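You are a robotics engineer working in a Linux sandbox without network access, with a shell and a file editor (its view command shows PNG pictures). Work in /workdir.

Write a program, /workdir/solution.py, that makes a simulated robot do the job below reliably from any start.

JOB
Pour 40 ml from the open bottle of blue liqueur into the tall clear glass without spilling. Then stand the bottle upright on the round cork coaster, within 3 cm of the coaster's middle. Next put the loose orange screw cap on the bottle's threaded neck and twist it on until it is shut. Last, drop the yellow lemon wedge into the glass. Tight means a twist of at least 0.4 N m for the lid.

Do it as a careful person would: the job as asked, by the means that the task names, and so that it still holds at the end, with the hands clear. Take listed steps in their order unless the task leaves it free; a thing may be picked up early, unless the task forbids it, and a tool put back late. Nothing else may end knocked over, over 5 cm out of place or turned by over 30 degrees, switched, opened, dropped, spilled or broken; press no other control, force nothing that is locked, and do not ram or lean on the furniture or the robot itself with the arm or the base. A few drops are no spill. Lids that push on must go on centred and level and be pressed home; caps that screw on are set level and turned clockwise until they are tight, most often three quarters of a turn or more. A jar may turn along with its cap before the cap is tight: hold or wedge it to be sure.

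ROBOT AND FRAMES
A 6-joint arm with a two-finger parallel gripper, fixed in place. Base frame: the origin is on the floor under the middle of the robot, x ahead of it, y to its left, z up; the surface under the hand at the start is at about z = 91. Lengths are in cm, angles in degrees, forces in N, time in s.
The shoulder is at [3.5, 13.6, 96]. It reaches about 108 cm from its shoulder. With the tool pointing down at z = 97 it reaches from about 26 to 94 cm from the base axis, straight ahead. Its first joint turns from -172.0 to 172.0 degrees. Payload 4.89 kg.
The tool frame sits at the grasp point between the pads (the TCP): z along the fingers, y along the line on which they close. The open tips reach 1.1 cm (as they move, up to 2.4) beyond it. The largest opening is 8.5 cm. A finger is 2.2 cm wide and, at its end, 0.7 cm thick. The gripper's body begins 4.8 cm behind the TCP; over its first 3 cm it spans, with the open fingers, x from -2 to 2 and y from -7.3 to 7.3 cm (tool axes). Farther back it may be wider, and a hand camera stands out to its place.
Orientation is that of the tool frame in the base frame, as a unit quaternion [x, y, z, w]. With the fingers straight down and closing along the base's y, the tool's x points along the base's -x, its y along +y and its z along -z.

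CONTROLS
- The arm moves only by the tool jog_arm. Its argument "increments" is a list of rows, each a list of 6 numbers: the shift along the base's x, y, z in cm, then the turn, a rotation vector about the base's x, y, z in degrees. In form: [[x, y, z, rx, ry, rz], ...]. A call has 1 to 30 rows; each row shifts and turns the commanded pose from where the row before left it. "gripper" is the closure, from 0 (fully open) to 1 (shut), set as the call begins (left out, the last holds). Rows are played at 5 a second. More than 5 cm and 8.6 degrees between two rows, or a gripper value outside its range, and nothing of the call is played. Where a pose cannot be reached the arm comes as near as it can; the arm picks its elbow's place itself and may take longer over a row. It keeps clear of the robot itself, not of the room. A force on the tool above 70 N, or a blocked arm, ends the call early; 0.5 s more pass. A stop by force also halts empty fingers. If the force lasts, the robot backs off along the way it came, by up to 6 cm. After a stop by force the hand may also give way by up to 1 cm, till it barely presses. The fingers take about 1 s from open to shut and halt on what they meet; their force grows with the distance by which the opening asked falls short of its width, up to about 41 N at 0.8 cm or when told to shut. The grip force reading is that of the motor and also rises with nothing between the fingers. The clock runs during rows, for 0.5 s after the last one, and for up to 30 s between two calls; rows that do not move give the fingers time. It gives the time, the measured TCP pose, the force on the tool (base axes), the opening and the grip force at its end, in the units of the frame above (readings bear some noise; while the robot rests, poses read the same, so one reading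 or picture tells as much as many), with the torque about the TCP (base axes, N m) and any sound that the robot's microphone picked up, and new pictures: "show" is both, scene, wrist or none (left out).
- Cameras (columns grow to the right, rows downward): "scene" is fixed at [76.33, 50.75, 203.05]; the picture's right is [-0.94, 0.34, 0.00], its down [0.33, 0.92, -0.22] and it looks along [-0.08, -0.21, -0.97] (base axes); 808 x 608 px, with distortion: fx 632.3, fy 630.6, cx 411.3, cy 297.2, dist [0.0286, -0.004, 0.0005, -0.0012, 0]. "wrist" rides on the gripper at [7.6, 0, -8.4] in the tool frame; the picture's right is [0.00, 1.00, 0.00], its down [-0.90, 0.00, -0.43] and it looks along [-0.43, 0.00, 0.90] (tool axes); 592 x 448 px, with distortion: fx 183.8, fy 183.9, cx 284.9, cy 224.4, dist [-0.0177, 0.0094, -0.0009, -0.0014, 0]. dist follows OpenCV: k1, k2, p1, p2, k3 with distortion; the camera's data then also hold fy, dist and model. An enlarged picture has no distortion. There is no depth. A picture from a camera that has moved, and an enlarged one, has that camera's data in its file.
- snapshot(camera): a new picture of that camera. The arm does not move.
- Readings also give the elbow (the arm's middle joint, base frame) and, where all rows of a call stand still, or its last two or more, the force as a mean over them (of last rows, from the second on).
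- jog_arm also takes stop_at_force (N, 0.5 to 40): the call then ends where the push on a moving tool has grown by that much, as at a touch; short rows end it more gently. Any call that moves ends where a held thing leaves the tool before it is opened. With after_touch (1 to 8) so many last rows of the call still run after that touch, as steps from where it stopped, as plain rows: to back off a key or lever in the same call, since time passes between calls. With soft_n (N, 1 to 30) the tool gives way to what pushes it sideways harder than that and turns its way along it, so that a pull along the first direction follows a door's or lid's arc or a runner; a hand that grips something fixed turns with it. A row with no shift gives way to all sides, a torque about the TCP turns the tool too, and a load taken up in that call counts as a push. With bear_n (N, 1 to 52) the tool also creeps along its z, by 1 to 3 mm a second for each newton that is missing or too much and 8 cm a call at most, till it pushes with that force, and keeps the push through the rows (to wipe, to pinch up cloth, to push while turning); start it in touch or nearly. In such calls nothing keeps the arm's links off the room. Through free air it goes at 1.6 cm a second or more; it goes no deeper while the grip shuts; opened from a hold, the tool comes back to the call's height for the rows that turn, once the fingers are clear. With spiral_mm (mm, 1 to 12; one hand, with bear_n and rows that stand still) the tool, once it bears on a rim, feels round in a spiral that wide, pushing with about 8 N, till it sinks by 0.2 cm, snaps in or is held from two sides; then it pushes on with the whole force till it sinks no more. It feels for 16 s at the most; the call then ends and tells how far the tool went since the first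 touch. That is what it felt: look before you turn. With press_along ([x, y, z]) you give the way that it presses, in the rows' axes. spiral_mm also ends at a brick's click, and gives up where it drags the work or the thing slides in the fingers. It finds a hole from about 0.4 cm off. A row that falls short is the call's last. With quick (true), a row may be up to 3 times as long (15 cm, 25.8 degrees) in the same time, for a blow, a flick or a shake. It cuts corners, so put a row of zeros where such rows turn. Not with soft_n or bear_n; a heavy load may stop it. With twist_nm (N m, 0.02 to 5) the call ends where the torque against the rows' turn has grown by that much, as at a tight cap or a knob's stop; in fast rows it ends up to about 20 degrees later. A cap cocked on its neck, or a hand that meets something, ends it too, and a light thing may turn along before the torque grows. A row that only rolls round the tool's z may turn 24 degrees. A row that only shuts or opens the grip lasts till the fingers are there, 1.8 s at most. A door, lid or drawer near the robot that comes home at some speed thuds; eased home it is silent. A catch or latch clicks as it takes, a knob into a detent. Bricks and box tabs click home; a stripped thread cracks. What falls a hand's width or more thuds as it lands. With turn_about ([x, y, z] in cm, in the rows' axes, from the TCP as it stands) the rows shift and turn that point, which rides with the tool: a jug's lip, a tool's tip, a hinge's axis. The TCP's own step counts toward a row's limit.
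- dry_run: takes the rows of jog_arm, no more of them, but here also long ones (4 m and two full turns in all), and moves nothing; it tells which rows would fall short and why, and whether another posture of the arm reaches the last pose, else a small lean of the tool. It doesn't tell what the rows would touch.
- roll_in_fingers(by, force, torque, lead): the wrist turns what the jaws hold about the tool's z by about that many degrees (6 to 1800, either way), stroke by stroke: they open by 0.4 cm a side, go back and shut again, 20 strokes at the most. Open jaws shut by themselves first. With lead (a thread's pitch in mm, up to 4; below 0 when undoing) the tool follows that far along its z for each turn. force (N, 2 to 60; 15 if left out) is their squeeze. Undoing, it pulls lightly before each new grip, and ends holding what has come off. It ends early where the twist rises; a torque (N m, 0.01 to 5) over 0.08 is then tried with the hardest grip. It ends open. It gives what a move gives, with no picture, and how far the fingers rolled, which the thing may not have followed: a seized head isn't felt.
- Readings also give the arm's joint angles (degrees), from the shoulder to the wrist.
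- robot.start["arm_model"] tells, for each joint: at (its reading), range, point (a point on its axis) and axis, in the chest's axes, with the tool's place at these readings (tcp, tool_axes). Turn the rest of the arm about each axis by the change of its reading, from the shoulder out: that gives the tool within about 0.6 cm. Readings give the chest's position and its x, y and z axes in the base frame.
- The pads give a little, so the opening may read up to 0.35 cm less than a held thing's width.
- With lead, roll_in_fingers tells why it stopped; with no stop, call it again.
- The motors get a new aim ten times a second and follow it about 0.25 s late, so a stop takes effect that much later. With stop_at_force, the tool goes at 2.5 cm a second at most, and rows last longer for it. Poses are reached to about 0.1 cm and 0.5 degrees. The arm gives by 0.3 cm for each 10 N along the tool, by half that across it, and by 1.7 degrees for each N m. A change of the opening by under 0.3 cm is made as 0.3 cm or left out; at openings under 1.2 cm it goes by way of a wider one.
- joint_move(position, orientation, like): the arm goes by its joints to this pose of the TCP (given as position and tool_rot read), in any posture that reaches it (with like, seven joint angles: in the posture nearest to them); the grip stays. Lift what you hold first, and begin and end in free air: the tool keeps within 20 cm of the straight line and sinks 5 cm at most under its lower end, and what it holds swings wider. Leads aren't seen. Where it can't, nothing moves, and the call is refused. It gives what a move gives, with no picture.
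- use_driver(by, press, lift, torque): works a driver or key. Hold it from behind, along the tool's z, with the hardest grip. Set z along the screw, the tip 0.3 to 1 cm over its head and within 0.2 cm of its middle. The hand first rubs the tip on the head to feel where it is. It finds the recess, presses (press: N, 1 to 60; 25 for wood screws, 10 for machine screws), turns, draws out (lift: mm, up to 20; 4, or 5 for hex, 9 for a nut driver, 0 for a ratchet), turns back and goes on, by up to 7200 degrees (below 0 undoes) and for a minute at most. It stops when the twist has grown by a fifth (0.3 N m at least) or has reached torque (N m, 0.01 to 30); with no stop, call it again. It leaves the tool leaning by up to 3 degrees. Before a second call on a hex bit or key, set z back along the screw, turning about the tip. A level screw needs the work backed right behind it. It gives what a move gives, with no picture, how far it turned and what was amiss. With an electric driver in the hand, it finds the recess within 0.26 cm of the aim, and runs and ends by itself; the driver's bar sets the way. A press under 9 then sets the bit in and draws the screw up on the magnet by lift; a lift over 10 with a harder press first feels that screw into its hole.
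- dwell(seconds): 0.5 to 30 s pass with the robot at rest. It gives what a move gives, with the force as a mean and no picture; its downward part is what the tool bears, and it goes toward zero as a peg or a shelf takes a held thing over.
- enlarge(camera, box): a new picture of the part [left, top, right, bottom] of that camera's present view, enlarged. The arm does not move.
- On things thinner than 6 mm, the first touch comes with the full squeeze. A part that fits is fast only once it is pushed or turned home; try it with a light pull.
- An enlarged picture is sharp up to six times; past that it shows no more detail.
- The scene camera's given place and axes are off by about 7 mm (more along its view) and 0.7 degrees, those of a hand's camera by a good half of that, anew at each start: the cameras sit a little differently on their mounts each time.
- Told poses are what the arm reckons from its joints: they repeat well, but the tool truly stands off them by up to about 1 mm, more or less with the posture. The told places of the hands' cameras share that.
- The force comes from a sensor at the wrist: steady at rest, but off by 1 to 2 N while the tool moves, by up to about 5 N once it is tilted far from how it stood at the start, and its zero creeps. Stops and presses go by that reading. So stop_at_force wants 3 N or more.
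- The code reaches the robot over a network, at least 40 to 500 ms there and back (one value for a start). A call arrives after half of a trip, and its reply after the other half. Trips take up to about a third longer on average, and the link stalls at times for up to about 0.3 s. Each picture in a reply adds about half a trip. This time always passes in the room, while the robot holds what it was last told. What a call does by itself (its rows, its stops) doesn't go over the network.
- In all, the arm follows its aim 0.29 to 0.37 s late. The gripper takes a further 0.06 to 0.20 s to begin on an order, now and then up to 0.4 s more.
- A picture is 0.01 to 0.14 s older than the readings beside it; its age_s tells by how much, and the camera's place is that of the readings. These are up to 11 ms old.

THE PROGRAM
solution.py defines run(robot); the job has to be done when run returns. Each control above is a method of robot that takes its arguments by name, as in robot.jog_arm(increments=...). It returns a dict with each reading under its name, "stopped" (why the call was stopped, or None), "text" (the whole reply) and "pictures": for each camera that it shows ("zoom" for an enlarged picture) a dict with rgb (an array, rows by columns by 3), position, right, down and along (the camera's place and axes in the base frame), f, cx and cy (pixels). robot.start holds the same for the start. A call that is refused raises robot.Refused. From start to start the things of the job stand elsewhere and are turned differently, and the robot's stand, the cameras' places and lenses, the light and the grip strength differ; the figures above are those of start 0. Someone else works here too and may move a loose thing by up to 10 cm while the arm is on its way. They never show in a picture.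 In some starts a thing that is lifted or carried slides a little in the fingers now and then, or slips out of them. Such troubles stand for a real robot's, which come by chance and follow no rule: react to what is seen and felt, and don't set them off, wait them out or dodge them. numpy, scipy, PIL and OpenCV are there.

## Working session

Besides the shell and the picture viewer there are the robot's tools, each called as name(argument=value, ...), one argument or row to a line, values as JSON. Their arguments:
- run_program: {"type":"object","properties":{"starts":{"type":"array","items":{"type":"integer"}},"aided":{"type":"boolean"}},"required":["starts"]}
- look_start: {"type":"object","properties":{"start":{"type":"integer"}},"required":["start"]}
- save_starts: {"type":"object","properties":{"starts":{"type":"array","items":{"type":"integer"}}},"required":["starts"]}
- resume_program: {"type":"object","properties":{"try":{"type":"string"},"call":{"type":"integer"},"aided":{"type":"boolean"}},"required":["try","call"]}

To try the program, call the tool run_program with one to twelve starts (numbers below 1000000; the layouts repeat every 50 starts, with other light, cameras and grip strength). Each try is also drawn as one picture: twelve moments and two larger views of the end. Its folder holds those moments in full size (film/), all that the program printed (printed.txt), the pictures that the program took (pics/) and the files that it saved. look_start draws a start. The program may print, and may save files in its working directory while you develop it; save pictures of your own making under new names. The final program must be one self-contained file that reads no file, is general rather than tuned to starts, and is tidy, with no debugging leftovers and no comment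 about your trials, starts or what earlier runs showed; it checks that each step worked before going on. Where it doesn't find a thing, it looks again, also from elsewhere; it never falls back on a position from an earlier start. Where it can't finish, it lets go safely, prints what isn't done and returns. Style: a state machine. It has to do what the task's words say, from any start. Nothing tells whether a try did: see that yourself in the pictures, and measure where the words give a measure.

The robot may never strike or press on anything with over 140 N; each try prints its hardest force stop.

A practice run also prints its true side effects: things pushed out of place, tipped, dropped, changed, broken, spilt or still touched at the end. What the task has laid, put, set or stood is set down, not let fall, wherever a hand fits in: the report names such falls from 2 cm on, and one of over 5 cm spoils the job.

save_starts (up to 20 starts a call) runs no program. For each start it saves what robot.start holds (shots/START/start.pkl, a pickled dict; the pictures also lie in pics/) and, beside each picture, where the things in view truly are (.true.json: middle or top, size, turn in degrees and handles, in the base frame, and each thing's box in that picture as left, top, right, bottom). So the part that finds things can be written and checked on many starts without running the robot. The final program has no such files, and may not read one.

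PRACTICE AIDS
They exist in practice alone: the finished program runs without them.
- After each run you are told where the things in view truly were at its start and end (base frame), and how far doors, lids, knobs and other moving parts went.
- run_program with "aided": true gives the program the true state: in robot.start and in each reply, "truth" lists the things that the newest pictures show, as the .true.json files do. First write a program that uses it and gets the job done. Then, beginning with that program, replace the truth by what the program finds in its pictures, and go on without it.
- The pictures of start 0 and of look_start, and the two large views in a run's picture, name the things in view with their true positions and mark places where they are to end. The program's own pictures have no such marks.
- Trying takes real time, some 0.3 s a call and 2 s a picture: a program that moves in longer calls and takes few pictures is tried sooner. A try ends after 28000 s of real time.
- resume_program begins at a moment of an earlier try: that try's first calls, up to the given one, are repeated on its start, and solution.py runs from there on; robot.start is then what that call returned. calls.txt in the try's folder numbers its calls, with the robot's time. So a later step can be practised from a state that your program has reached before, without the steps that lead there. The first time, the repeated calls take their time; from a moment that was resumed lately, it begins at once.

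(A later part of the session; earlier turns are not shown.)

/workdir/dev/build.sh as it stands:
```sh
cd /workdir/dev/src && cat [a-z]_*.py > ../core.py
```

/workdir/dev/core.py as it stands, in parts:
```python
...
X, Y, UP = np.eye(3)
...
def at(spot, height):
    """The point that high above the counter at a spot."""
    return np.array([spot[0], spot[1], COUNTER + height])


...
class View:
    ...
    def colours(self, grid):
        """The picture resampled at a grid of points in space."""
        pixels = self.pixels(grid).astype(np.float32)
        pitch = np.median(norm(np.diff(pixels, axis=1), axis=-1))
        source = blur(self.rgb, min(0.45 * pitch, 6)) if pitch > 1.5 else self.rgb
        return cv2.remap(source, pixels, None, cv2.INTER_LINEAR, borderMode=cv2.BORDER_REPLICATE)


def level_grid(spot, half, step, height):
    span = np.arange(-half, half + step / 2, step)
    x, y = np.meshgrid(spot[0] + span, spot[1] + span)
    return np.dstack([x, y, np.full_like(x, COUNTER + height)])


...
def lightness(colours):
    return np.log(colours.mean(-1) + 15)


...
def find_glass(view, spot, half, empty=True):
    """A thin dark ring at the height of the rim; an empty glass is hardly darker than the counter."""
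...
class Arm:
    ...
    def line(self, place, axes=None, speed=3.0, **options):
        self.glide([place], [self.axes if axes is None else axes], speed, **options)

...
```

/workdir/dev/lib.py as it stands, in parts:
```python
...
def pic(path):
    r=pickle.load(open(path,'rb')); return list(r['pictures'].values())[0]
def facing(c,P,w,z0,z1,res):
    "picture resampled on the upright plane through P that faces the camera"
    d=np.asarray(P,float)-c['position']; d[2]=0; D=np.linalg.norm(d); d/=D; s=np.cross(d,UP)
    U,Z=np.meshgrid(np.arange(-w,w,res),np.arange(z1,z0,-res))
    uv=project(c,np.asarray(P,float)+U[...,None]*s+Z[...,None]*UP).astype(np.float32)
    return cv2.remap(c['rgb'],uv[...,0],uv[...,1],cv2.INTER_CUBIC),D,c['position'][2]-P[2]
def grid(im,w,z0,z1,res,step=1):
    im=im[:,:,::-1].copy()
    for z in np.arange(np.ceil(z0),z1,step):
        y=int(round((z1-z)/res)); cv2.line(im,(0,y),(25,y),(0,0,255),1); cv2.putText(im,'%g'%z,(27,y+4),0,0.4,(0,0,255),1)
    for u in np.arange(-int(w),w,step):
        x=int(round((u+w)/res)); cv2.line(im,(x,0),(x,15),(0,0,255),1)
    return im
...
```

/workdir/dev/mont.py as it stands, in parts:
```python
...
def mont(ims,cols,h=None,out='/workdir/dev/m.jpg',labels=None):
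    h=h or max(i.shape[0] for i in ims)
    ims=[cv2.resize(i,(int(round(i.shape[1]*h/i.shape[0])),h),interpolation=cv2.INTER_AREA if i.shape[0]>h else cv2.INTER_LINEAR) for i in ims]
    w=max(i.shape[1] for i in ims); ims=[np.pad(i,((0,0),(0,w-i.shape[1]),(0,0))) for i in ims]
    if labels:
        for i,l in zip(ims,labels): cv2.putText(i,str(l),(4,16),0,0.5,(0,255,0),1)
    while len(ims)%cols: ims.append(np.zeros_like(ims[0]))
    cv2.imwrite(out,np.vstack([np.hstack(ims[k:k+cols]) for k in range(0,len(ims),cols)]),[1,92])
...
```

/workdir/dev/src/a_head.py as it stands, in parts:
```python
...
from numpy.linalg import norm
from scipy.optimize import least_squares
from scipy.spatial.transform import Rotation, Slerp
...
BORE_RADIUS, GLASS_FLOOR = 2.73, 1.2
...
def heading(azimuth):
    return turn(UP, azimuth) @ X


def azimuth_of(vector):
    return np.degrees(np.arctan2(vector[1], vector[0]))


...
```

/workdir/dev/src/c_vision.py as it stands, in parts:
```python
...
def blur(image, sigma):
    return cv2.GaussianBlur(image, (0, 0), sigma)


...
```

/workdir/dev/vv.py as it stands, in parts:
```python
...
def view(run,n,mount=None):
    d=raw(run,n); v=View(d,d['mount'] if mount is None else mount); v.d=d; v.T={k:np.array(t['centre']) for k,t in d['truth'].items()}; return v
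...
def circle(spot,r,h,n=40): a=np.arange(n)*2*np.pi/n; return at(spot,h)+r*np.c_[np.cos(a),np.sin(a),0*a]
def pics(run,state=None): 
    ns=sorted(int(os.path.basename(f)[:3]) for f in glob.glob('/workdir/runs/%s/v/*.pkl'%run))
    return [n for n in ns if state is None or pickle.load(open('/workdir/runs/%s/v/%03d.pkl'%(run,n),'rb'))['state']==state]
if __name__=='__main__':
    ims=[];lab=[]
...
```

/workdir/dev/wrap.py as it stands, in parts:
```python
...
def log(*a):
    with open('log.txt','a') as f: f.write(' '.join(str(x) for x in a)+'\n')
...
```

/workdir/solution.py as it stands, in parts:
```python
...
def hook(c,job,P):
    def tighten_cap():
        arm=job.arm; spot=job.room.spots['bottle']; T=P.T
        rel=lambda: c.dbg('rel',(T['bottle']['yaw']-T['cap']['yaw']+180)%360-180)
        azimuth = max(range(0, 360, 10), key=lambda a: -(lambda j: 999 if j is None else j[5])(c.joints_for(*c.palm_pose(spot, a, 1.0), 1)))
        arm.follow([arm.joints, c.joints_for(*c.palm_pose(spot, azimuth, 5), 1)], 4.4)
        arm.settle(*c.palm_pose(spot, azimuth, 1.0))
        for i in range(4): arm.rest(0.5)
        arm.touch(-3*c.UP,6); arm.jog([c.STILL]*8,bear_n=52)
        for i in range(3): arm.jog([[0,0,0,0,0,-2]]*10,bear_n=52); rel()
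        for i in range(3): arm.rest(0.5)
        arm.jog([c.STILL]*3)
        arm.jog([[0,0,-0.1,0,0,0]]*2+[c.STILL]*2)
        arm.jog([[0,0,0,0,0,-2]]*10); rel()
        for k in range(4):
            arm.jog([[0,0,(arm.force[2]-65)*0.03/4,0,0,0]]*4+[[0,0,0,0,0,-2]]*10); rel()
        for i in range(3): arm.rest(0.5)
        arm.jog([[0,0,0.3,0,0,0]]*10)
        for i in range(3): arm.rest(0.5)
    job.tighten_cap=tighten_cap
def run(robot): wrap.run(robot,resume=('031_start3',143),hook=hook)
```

```bash
cd /workdir; sed -i 's/    job.tighten_cap=tighten_cap/    c.Job.tighten_cap=lambda s: tighten_cap()/' solution.py; cat > dev/l.sh <<'E'
# compact log of a run (default: newest)
d=${1:+/workdir/runs/$(echo $1 | sed 's/_/_start/')}; d=${d:-$(ls -d /workdir/runs/* | tail -1)}
sed 's/jog_a/j/; s/STOP stopped in row \([0-9]*\):[^|]*/STOP\1 /; s/turn_about.*press_along[^}]*//; s/stop_at_force/saf/; s/ {camera:\(.\)[a-z]*}/ \1/' $d/log.txt | cut -c1-${W:-200}
E
```

```text
(no output)
```

resume_program(
  try="031_start3",
  call=143,
  aided=true,
)

```text
start 3: the program ran to its end; ended at 289 s after 30 calls; force stops 0; side effects: spare blue/cap is still touched; picture: runs/033_start3/film.png
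truly, at the start (base frame, cm): blue curacao bottle middle [51.4, 47.9, 105.9], turned 116.0 degrees; tall glass middle [74.0, 28.1, 98.5], turned 41.0 degrees; coaster middle [59.0, 27.4, 91.3], turned 139.0 degrees; lemon wedge middle [75.2, 6.8, 91.9], turned 52.0 degrees
truly, at the end (base frame, cm): blue curacao bottle middle [59.5, 27.8, 106.5], turned -52.0 degrees; tall glass middle [74.0, 28.1, 98.5], turned 41.0 degrees; coaster middle [59.1, 27.5, 91.3], turned 126.0 degrees; lemon wedge middle [75.2, 6.8, 91.9], turned 52.0 degrees; lid middle [59.5, 27.8, 120.5], turned -54.0 degrees
```

```bash
cd /workdir; sh dev/l.sh | sed 's/ |.*//' | sed -z 's/\n   >/ >/g'
```

```text
STATE tighten_cap call 143
  #144 j22 t231.5 p[59.58,27.64,122.92] F[-0.2,0.5,0.0] T[-0.08,-0.04,0.0] g8.51 
  #145 j22 t236.6 p[59.6,27.63,121.91] F[-0.5,0.0,0.1] T[-0.02,-0.07,-0.01] g8.51 
  #146 j5 t238.3 p[59.59,27.68,117.94] F[-0.4,0.2,0.3] T[-0.04,-0.06,0.02] g8.51 
  #147 j4 t239.8 p[59.59,27.68,117.96] F[0.1,0.2,0.1] T[-0.05,0.01,0.0] g8.51 
  #148 dwell {seconds:0.5} t241.0 p[59.59,27.68,117.96] F[-0.1,0.35,0.01] T[-0.06,-0.04,0.01] g8.51 
  #149 dwell {seconds:0.5} t242.1 p[59.59,27.68,117.96] F[-0.09,0.34,0.06] T[-0.05,-0.02,0.01] g8.51 
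  #150 dwell {seconds:0.5} t243.2 p[59.59,27.68,117.96] F[-0.09,0.32,0.03] T[-0.07,-0.03,0.0] g8.51 
  #151 dwell {seconds:0.5} t244.4 p[59.59,27.68,117.96] F[-0.08,0.36,0.04] T[-0.06,-0.04,0.01] g8.51 
  #152 j11 {saf:6} t246.2 p[59.57,27.69,116.87] F[-0.1,0.5,1.3] T[-0.08,-0.01,-0.01] g8.51 STOP6 
  #153 j8 {bear_n:52} t248.5 p[59.58,27.65,116.79] F[0.32,1.18,39.18] T[-0.29,0.4,-0.02] g8.51 
  #154 j10 {bear_n:52} t251.2 p[59.64,27.57,116.75] F[0.4,-0.9,52.5] T[-0.28,0.34,0.33] g8.51  > rel -7.0
  #155 j10 {bear_n:52} t254.0 p[59.55,27.66,116.79] F[-1.0,-0.5,52.4] T[-0.15,0.29,0.39] g8.51  > rel -3.0
  #156 j10 {bear_n:52} t256.7 p[59.54,27.64,116.79] F[-2.4,0.5,51.9] T[-0.09,0.29,0.39] g8.51  > rel -3.0
  #157 dwell {seconds:0.5} t257.8 p[59.55,27.63,116.79] F[-2.17,0.41,52.13] T[-0.06,0.28,0.08] g8.51 
  #158 dwell {seconds:0.5} t258.9 p[59.56,27.63,116.79] F[-1.88,0.41,52.13] T[-0.03,0.3,0.02] g8.51 
  #159 dwell {seconds:0.5} t260.0 p[59.56,27.63,116.79] F[-1.69,0.38,52.15] T[-0.05,0.34,-0.01] g8.51 
  #160 j3 t261.3 p[59.57,27.62,116.79] F[-1.47,0.34,52.14] T[-0.07,0.36,-0.02] g8.51 
  #161 j4 t262.8 p[59.55,27.61,116.79] F[-0.37,0.73,54.21] T[-0.07,0.37,-0.01] g8.51 
  #162 j10 t265.6 p[59.52,27.61,116.78] F[-0.4,0.2,56.3] T[0.0,0.49,0.5] g8.51  > rel 2.0
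  #163 j14 t269.1 p[59.56,27.63,116.78] F[-2.1,0.9,60.7] T[-0.05,0.4,0.48] g8.51  > rel 2.0
  #164 j14 t272.6 p[59.55,27.67,116.77] F[-2.3,1.0,62.6] T[0.0,0.31,0.52] g8.51  > rel 2.0
  #165 j14 t276.1 p[59.56,27.69,116.77] F[-1.9,-0.1,64.5] T[0.04,0.22,0.72] g8.51  > rel 3.0
  #166 j14 t279.6 p[59.54,27.66,116.77] F[-0.5,0.4,64.2] T[-0.01,0.27,0.74] g8.51  > rel 3.0
  #167 dwell {seconds:0.5} t280.8 p[59.54,27.65,116.77] F[-0.41,0.41,64.53] T[0.0,0.26,0.17] g8.51 
  #168 dwell {seconds:0.5} t281.9 p[59.54,27.65,116.77] F[-0.41,0.49,64.55] T[0.05,0.29,0.06] g8.51 
  #169 dwell {seconds:0.5} t283.0 p[59.55,27.65,116.77] F[-0.38,0.5,64.57] T[0.02,0.26,0.02] g8.51 
  #170 j10 t285.7 p[59.58,27.65,116.87] F[-0.7,0.1,4.8] T[-0.01,-0.04,0.01] g8.51 
  #171 dwell {seconds:0.5} t286.8 p[59.58,27.64,116.87] F[-0.74,0.16,4.55] T[-0.03,-0.06,0.01] g8.51 
  #172 dwell {seconds:0.5} t287.9 p[59.59,27.65,116.87] F[-0.63,0.14,4.57] T[-0.01,-0.05,0.0] g8.51 
  #173 dwell {seconds:0.5} t289.1 p[59.59,27.64,116.86] F[-0.59,0.1,4.54] T[0.03,-0.03,0.0] g8.51 
```

```bash
cd /workdir; cat > dev/g1.py <<'E'
from vv import *
def front(v,spot,res=0.02):
    "picture unwrapped on the front half of the bore"
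    d=np.r_[v.place[:2]-spot,0]; d/=norm(d); s=np.cross(UP,d)
    U,Z=np.meshgrid(np.arange(-3.4,3.4,res),np.arange(6.5,-1,-res))
    return at(spot,0)+U[...,None]*s+Z[...,None]*UP+np.sqrt(np.maximum(2.75**2-U**2,0))[...,None]*d
if __name__=='__main__':
    ims=[];lab=[]
    for run in sys.argv[1:]:
        run=run.replace('_','_start')
        ns=pics(run,'aim')[1:2]+pics(run,'dose')
        for n in ns:
            v=view(run,n); im=np.ascontiguousarray(v.colours(front(v,v.T['glass'][:2]))[:,:,::-1].clip(0,255).astype(np.uint8))
            for z in range(0,7): y=int((6.5-z)/0.02); cv2.line(im,(0,y),(12,y),(0,0,255)); cv2.putText(im,str(z),(14,y+4),0,0.4,(0,0,255))
            ims.append(im); lab.append('%s %d'%(run[-2:],n))
    mont(ims,5,None,labels=lab)
E
cd dev; python g1.py 031_1 031_2 031_3
```

```text
(no output)
```

View /workdir/dev/m.jpg

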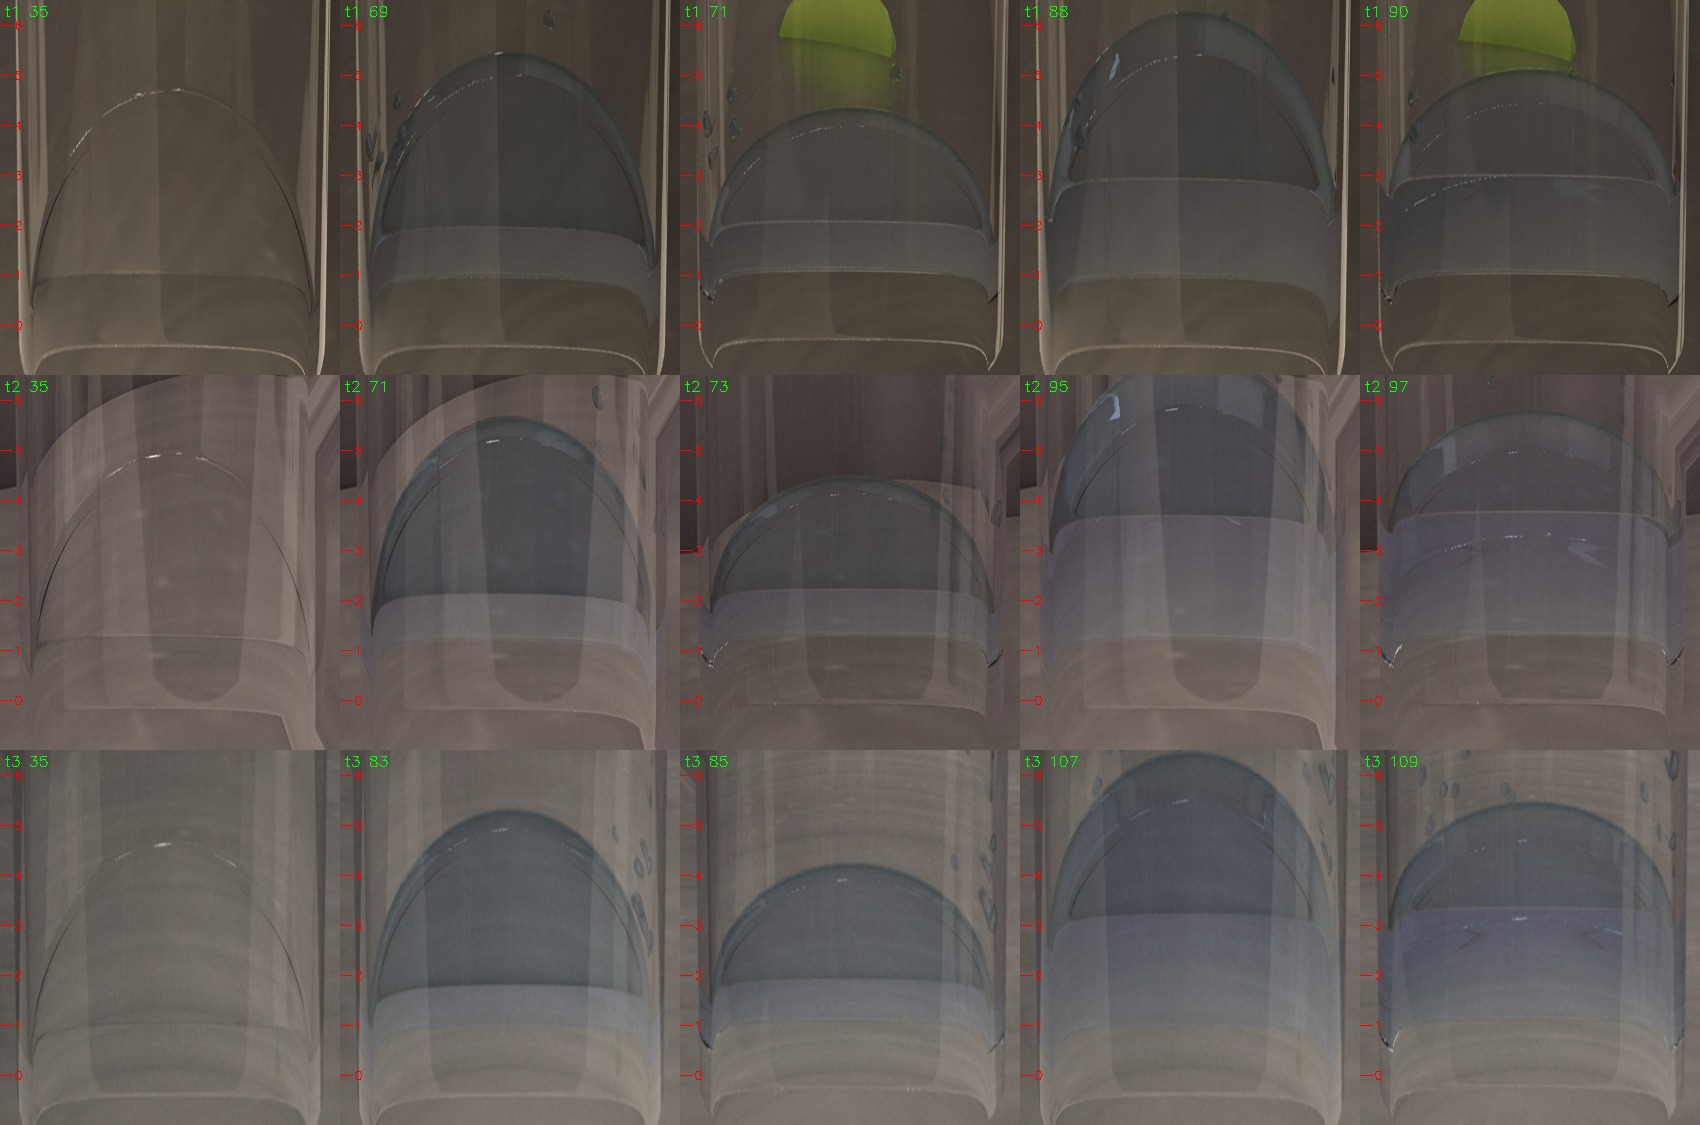

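```bash
cd /workdir; cat >> dev/src/c_vision.py <<'E'
def gauge(view, spot):
    """The volume in the glass, from the blue that begins at its floor and ends at the edges of the surface."""
    step, reach = 0.02, 4
    heights = np.arange(0.2, 5.6, step)

    def rises(side):
        azimuths_ = azimuth_of(side * (view.place[:2] - spot)) + np.linspace(-35, 35, 71)
        wall = at(spot, 0) + BORE_RADIUS * np.array([heading(azimuth) for azimuth in azimuths_])
        logs = np.log(blur(view.colours(wall + heights[:, None, None] * UP), 1.0) + 8)
        rise = np.median(np.roll(logs, -reach, 0) - np.roll(logs, reach, 0), 1)
        rise[:reach] = rise[-reach:] = 0
        return blur(np.column_stack([rise[:, 2] - rise[:, 0], rise.mean(1)]), 1e-3).T

    (blue, light), (far_blue, _) = rises(1), rises(-1)
    floor = np.clip(blue, 0, 0.12) * (abs(heights - GLASS_FLOOR) < 0.6)
    far = maximum_filter1d(np.clip(-far_blue, 0, 0.2), 9)
    surface = far + np.clip(abs(light), 0, 0.2)
    scores = (floor[:, None] + surface) * (heights > heights[:, None] + 0.1)
    low, high = np.unravel_index(scores.argmax(), scores.shape)
    return heights, blue, light, far_blue, heights[low], heights[high]


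E
sed -i 's/^from scipy.optimize import least_squares/from scipy.ndimage import maximum_filter1d\nfrom scipy.optimize import least_squares/' dev/src/a_head.py; sh dev/build.sh; cat > dev/g2.py <<'E'
from vv import *
ims=[];lab=[]
for run in sys.argv[1:]:
    run=run.replace('_','_start')
    for n in pics(run,'aim')[1:2]+pics(run,'dose'):
        v=view(run,n); h,b,l,f,lo,hi=gauge(v,v.d['spots']['glass'])
        im=np.full((240,320,3),255,np.uint8)
        for y,col in((b,(255,0,0)),(l,(0,0,0)),(f,(0,0,255))): cv2.polylines(im,[np.c_[h*55,120-y*500].astype(np.int32)],False,col)
        for z in (lo,hi): cv2.line(im,(int(z*55),0),(int(z*55),240),(0,200,0))
        ims.append(im); lab.append('%s %d %.2f %.2f d%.2f far%.2f'%(run[-2:],n,lo,hi,hi-lo,h[f.argmin()]-hi))
mont(ims,5,None,labels=lab)
E
cd dev; python g2.py 031_1 031_2 031_3
```

```text
(no output)
```

View /workdir/dev/m.jpg

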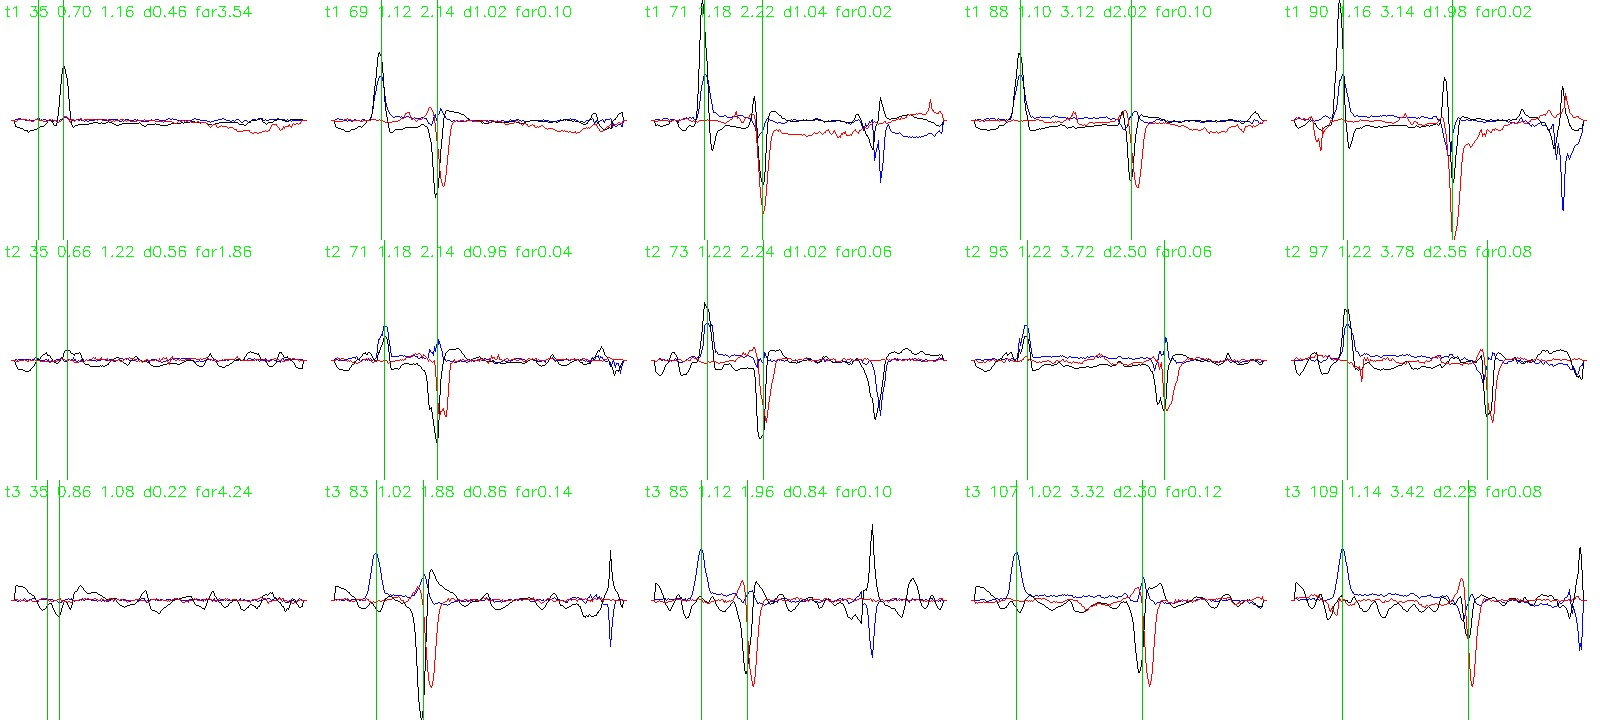

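```bash
cd /workdir/dev; cat > g3.py <<'E'
from vv import *
ims=[]
for run,n in (('031_start1',90),('031_start2',97),('031_start3',109),('031_start1',88),('031_start2',95),('031_start3',107)):
    v=view(run,n); spot=v.d['spots']['glass']; d=np.r_[v.place[:2]-spot,0]; D=norm(d); d/=D; s=np.cross(UP,d)
    u=np.arange(-3.5,3.5,0.01); U,Z=np.meshgrid(u,np.arange(4.6,0,-0.01))
    im=v.colours(at(spot,0)+U[...,None]*s+Z[...,None]*UP); lg=np.log(blur(im,1.5)+8); b=lg[...,2]-lg[...,0]
    out=[]
    for z in (1.6,2.1,2.6,3.0):
        k=int((4.6-z)/0.01); p=b[k-10:k+10].mean(0); g=p[6:]-p[:-6]; uu=u[3:-3]
        l=uu[(g*(uu<-2.3)).argmax()]; r=uu[(g*(uu>2.3)).argmin()]; out.append((r-l)/2/np.sqrt(1+((r-l)/2/D)**2))
    print(run,n,np.round(out,3),'range err %.2f D %.1f'%((spot-v.T['glass'][:2])@d[:2],D))
    ims.append(np.clip((im[:,:,::-1]-im.mean())*3+110,0,255).astype(np.uint8))
mont(ims[:2],2)
E
python g3.py
```

```text
031_start1 90 [2.93 2.97 2.97 2.79] range err 0.21 D 32.2
031_start2 97 [3.04 3.05 3.05 3.06] range err -0.08 D 31.8
031_start3 109 [3.03 3.04 3.05 3.05] range err 0.08 D 32.0
031_start1 88 [2.89 2.9  2.81 2.77] range err 0.21 D 27.4
031_start2 95 [3.05 3.05 3.06 3.06] range err -0.06 D 27.3
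031_start3 107 [3.04 3.05 3.05 2.83] range err 0.08 D 27.4
```

View /workdir/dev/m.jpg

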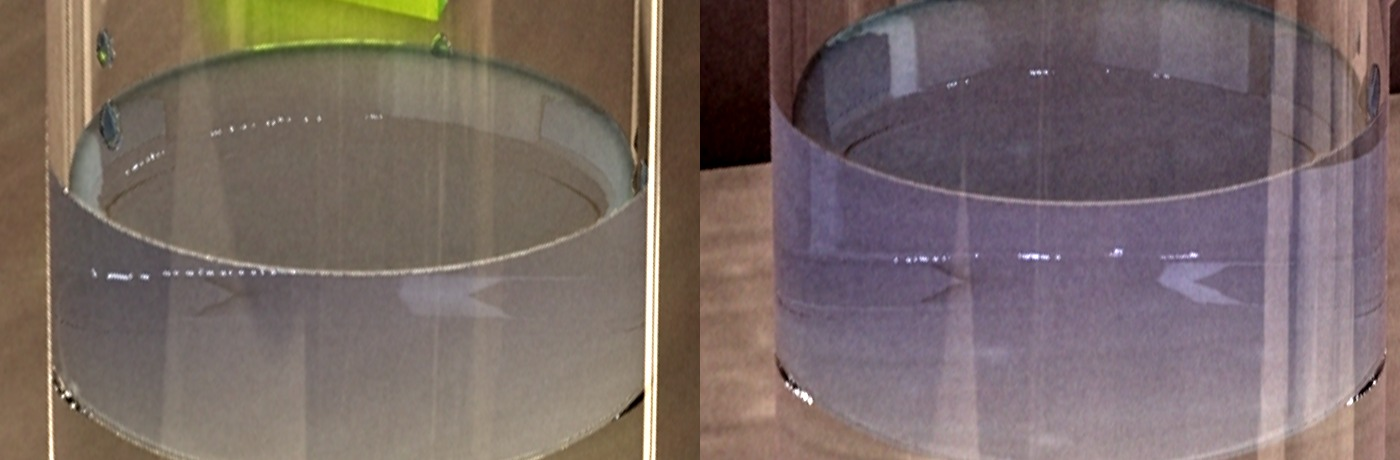

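```bash
cd /workdir/dev; cat > g3.py <<'E'
from vv import *
ims=[]
for k in (1,2,3):
    run='031_start%d'%k; n=pics(run,'aim')[2]; v=view(run,n); spot=find_glass(v,v.d['spots']['glass'],3,False)
    a=np.radians(np.arange(0,360,2)); r=np.arange(2.4,3.6,0.005); o=np.c_[np.cos(a),np.sin(a),0*a]
    p=np.median(lightness(v.colours(at(spot,15)+r[None,:,None]*o[:,None])),0); g=p[8:]-p[:-8]
    print('rim',spot-v.T['glass'][:2],r[4:-4][g.argmin()],r[4:-4][g.argmax()])
    # last scene picture & hand picture from above
    n=pics(run,'dose')[2]; v=view(run,n); h,b,l,f,lo,hi=gauge(v,spot)
    im=v.colours(level_grid(spot,3.6,0.012,hi)); im=np.clip((im[:,:,::-1]-im.mean())*3+110,0,255).astype(np.uint8).copy()
    lg=np.log(blur(v.colours(level_grid(spot,3.6,0.012,hi)),1.5)+8); 
    for rr in (2.73,2.85): 
        for t in a[::5]: cv2.circle(im,(int(300+rr/0.012*np.cos(t)),int(300+rr/0.012*np.sin(t))),1,(0,0,255) if rr<2.8 else (0,255,0),-1)
    ims.append(im)
mont(ims,3)
E
python g3.py
```

```text
rim [-0.2  0. ] 3.009999999999987 3.049999999999986
rim [0.09 0.28] 3.0399999999999863 3.099999999999985
rim [ 0.01 -0.13] 2.9849999999999874 3.139999999999984
```

View /workdir/dev/m.jpg

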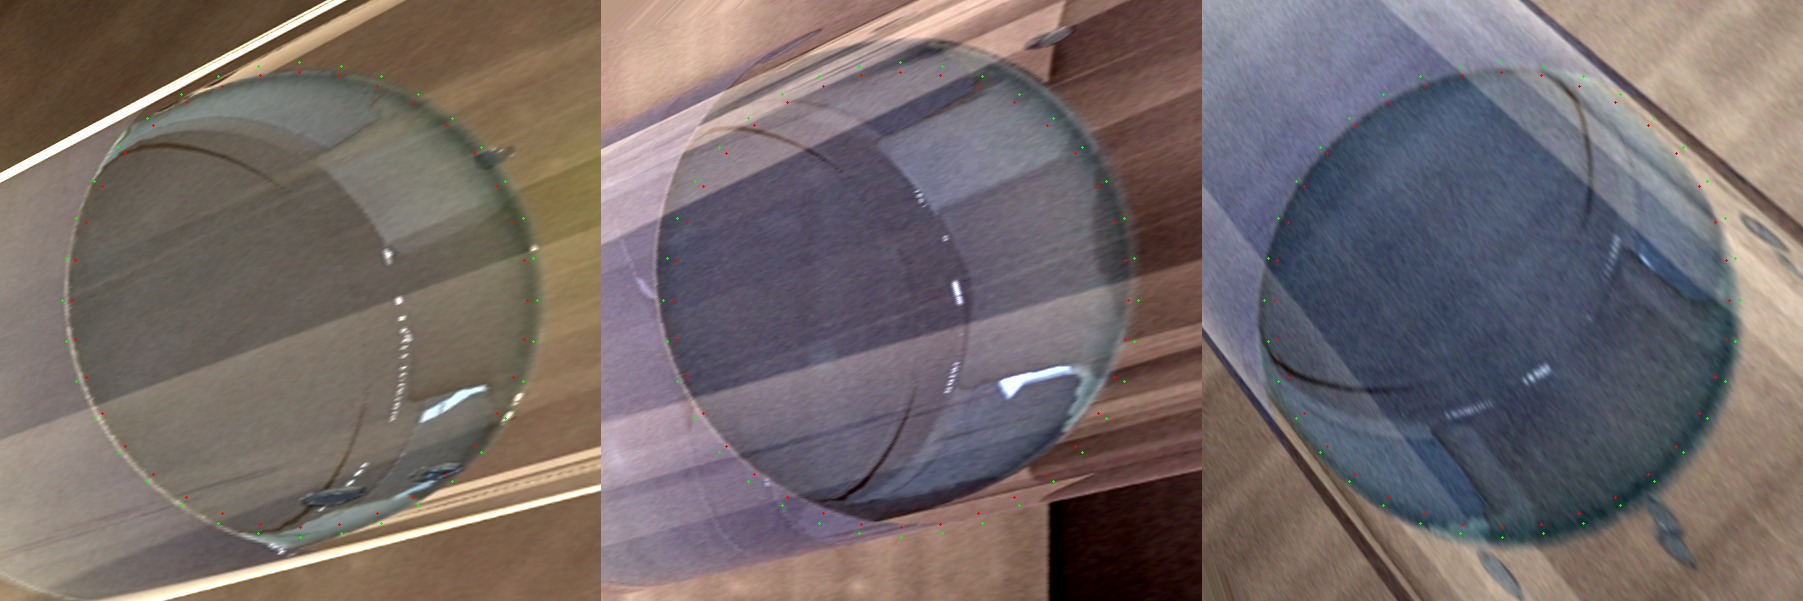

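```bash
cd /workdir/dev; cat > g3.py <<'E'
from lib import *; from mont import mont
ims=[]
for n in ('ze','zf'):
    c=pic(f'../runs/009_start0/{n}.pkl'); im,D,h=facing(c,[84.8,40.5,91],3.8,-0.5,4.5,0.009); print(D,h); im=np.clip((im-im.mean())*1.8+120,0,255).astype(np.uint8); ims.append(grid(im,3.8,-0.5,4.5,0.009,0.5))
mont(ims,2)
E
python g3.py
```

```text
23.4129237815357 8.430000000000007
23.4129237815357 8.430000000000007
```

View /workdir/dev/m.jpg

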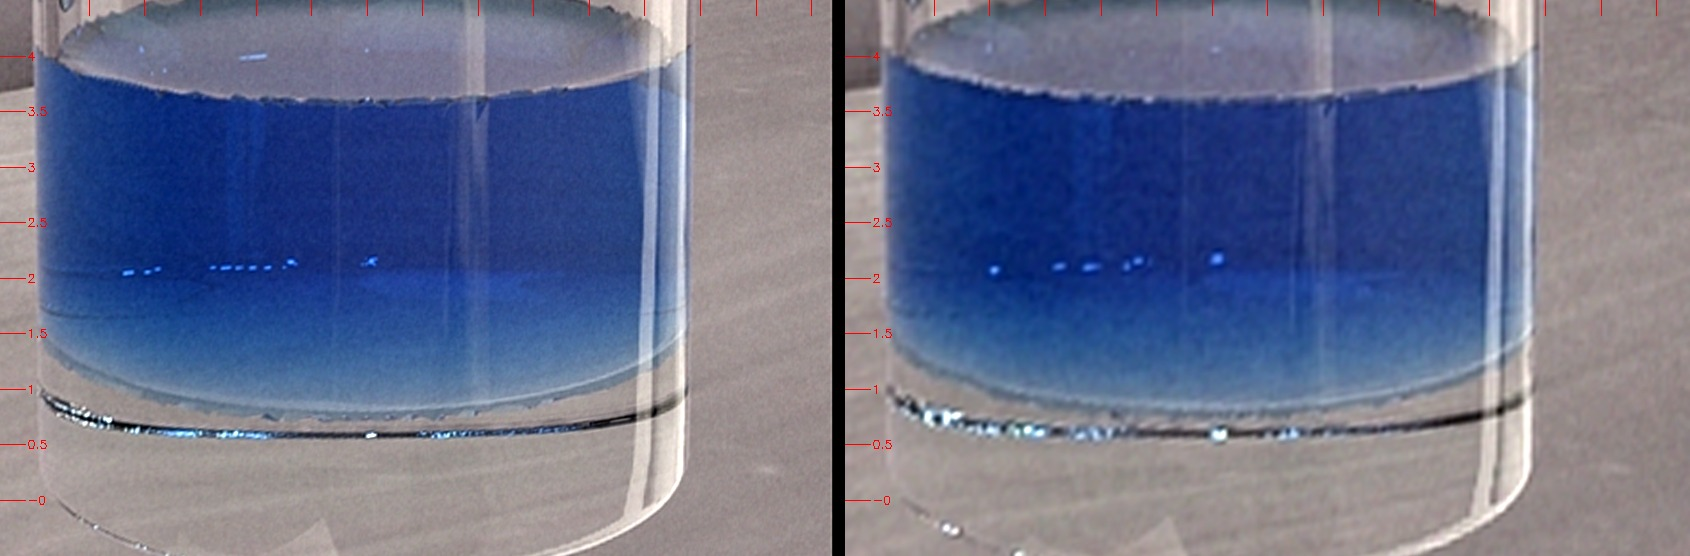

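```bash
cd /workdir/dev; python vv.py 4 340 031_3:23,118,125,129,134,136,143 031_1:140,145,147,148,155; grep mount ../runs/031_start*/log.txt
```

```text
../runs/031_start1/log.txt:   > mount [-0.07 -0.38 -0.99 -0.26  0.32  0.12] [68.72 21.1 ] 0.011907264139104616 [68.8, 21.0, 91.3]
../runs/031_start1/log.txt:  #120 jog_a13 {bear_n:15,twist_nm:0.15,turn_about:[0.021914294818337298,-0.019465290910923548,-2.8098801001814318],press_along:[0,0,-1]} t193.5 p[68.65,21.14,122.15] F[0.6,-1.1,1.0] T[0.04,0.05,-0.08] g3.44 STOP stopped in row 10: the torque grew by the amount a  |bottle 68.7,21.0,106.5 y-93 t0 |cap 68.6,21.1,120.5 y96 t0
../runs/031_start2/log.txt:   > mount [-0.18 -0.08 -0.33 -0.36 -0.13 -0.05] [58.61 33.76] 0.01742549475538313 [58.6, 33.6, 91.3]
../runs/031_start2/log.txt:  #127 jog_a13 {bear_n:15,twist_nm:0.15,turn_about:[-0.022826531727044127,-0.020103149995249977,-2.8799324170864926],press_along:[0,0,-1]} t203.5 p[58.48,33.64,122.22] F[0.4,0.8,1.0] T[-0.14,0.02,-0.02] g3.43 STOP stopped in row 10: the torque grew by the amount a  |bottle 58.5,33.6,106.5 y-175 t0 |cap 58.5,33.6,120.5 y73 t0
../runs/031_start3/log.txt:   > mount [-0.01 -0.33 -0.73 -0.29  0.37  0.21] [58.96 27.41] 0.017971901261429668 [59.0, 27.4, 91.3]
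../runs/031_start3/log.txt:  #139 jog_a13 {bear_n:15,twist_nm:0.15,turn_about:[0.008193743989374957,0.00626848662507458,-2.809996934718283],press_along:[0,0,-1]} t220.9 p[59.62,27.59,122.18] F[-0.1,0.5,1.8] T[-0.08,-0.02,-0.06] g3.4 STOP stopped in row 9: the torque grew by the amount as  |bottle 59.6,27.5,106.5 y82 t0 |cap 59.6,27.6,120.5 y100 t0
```

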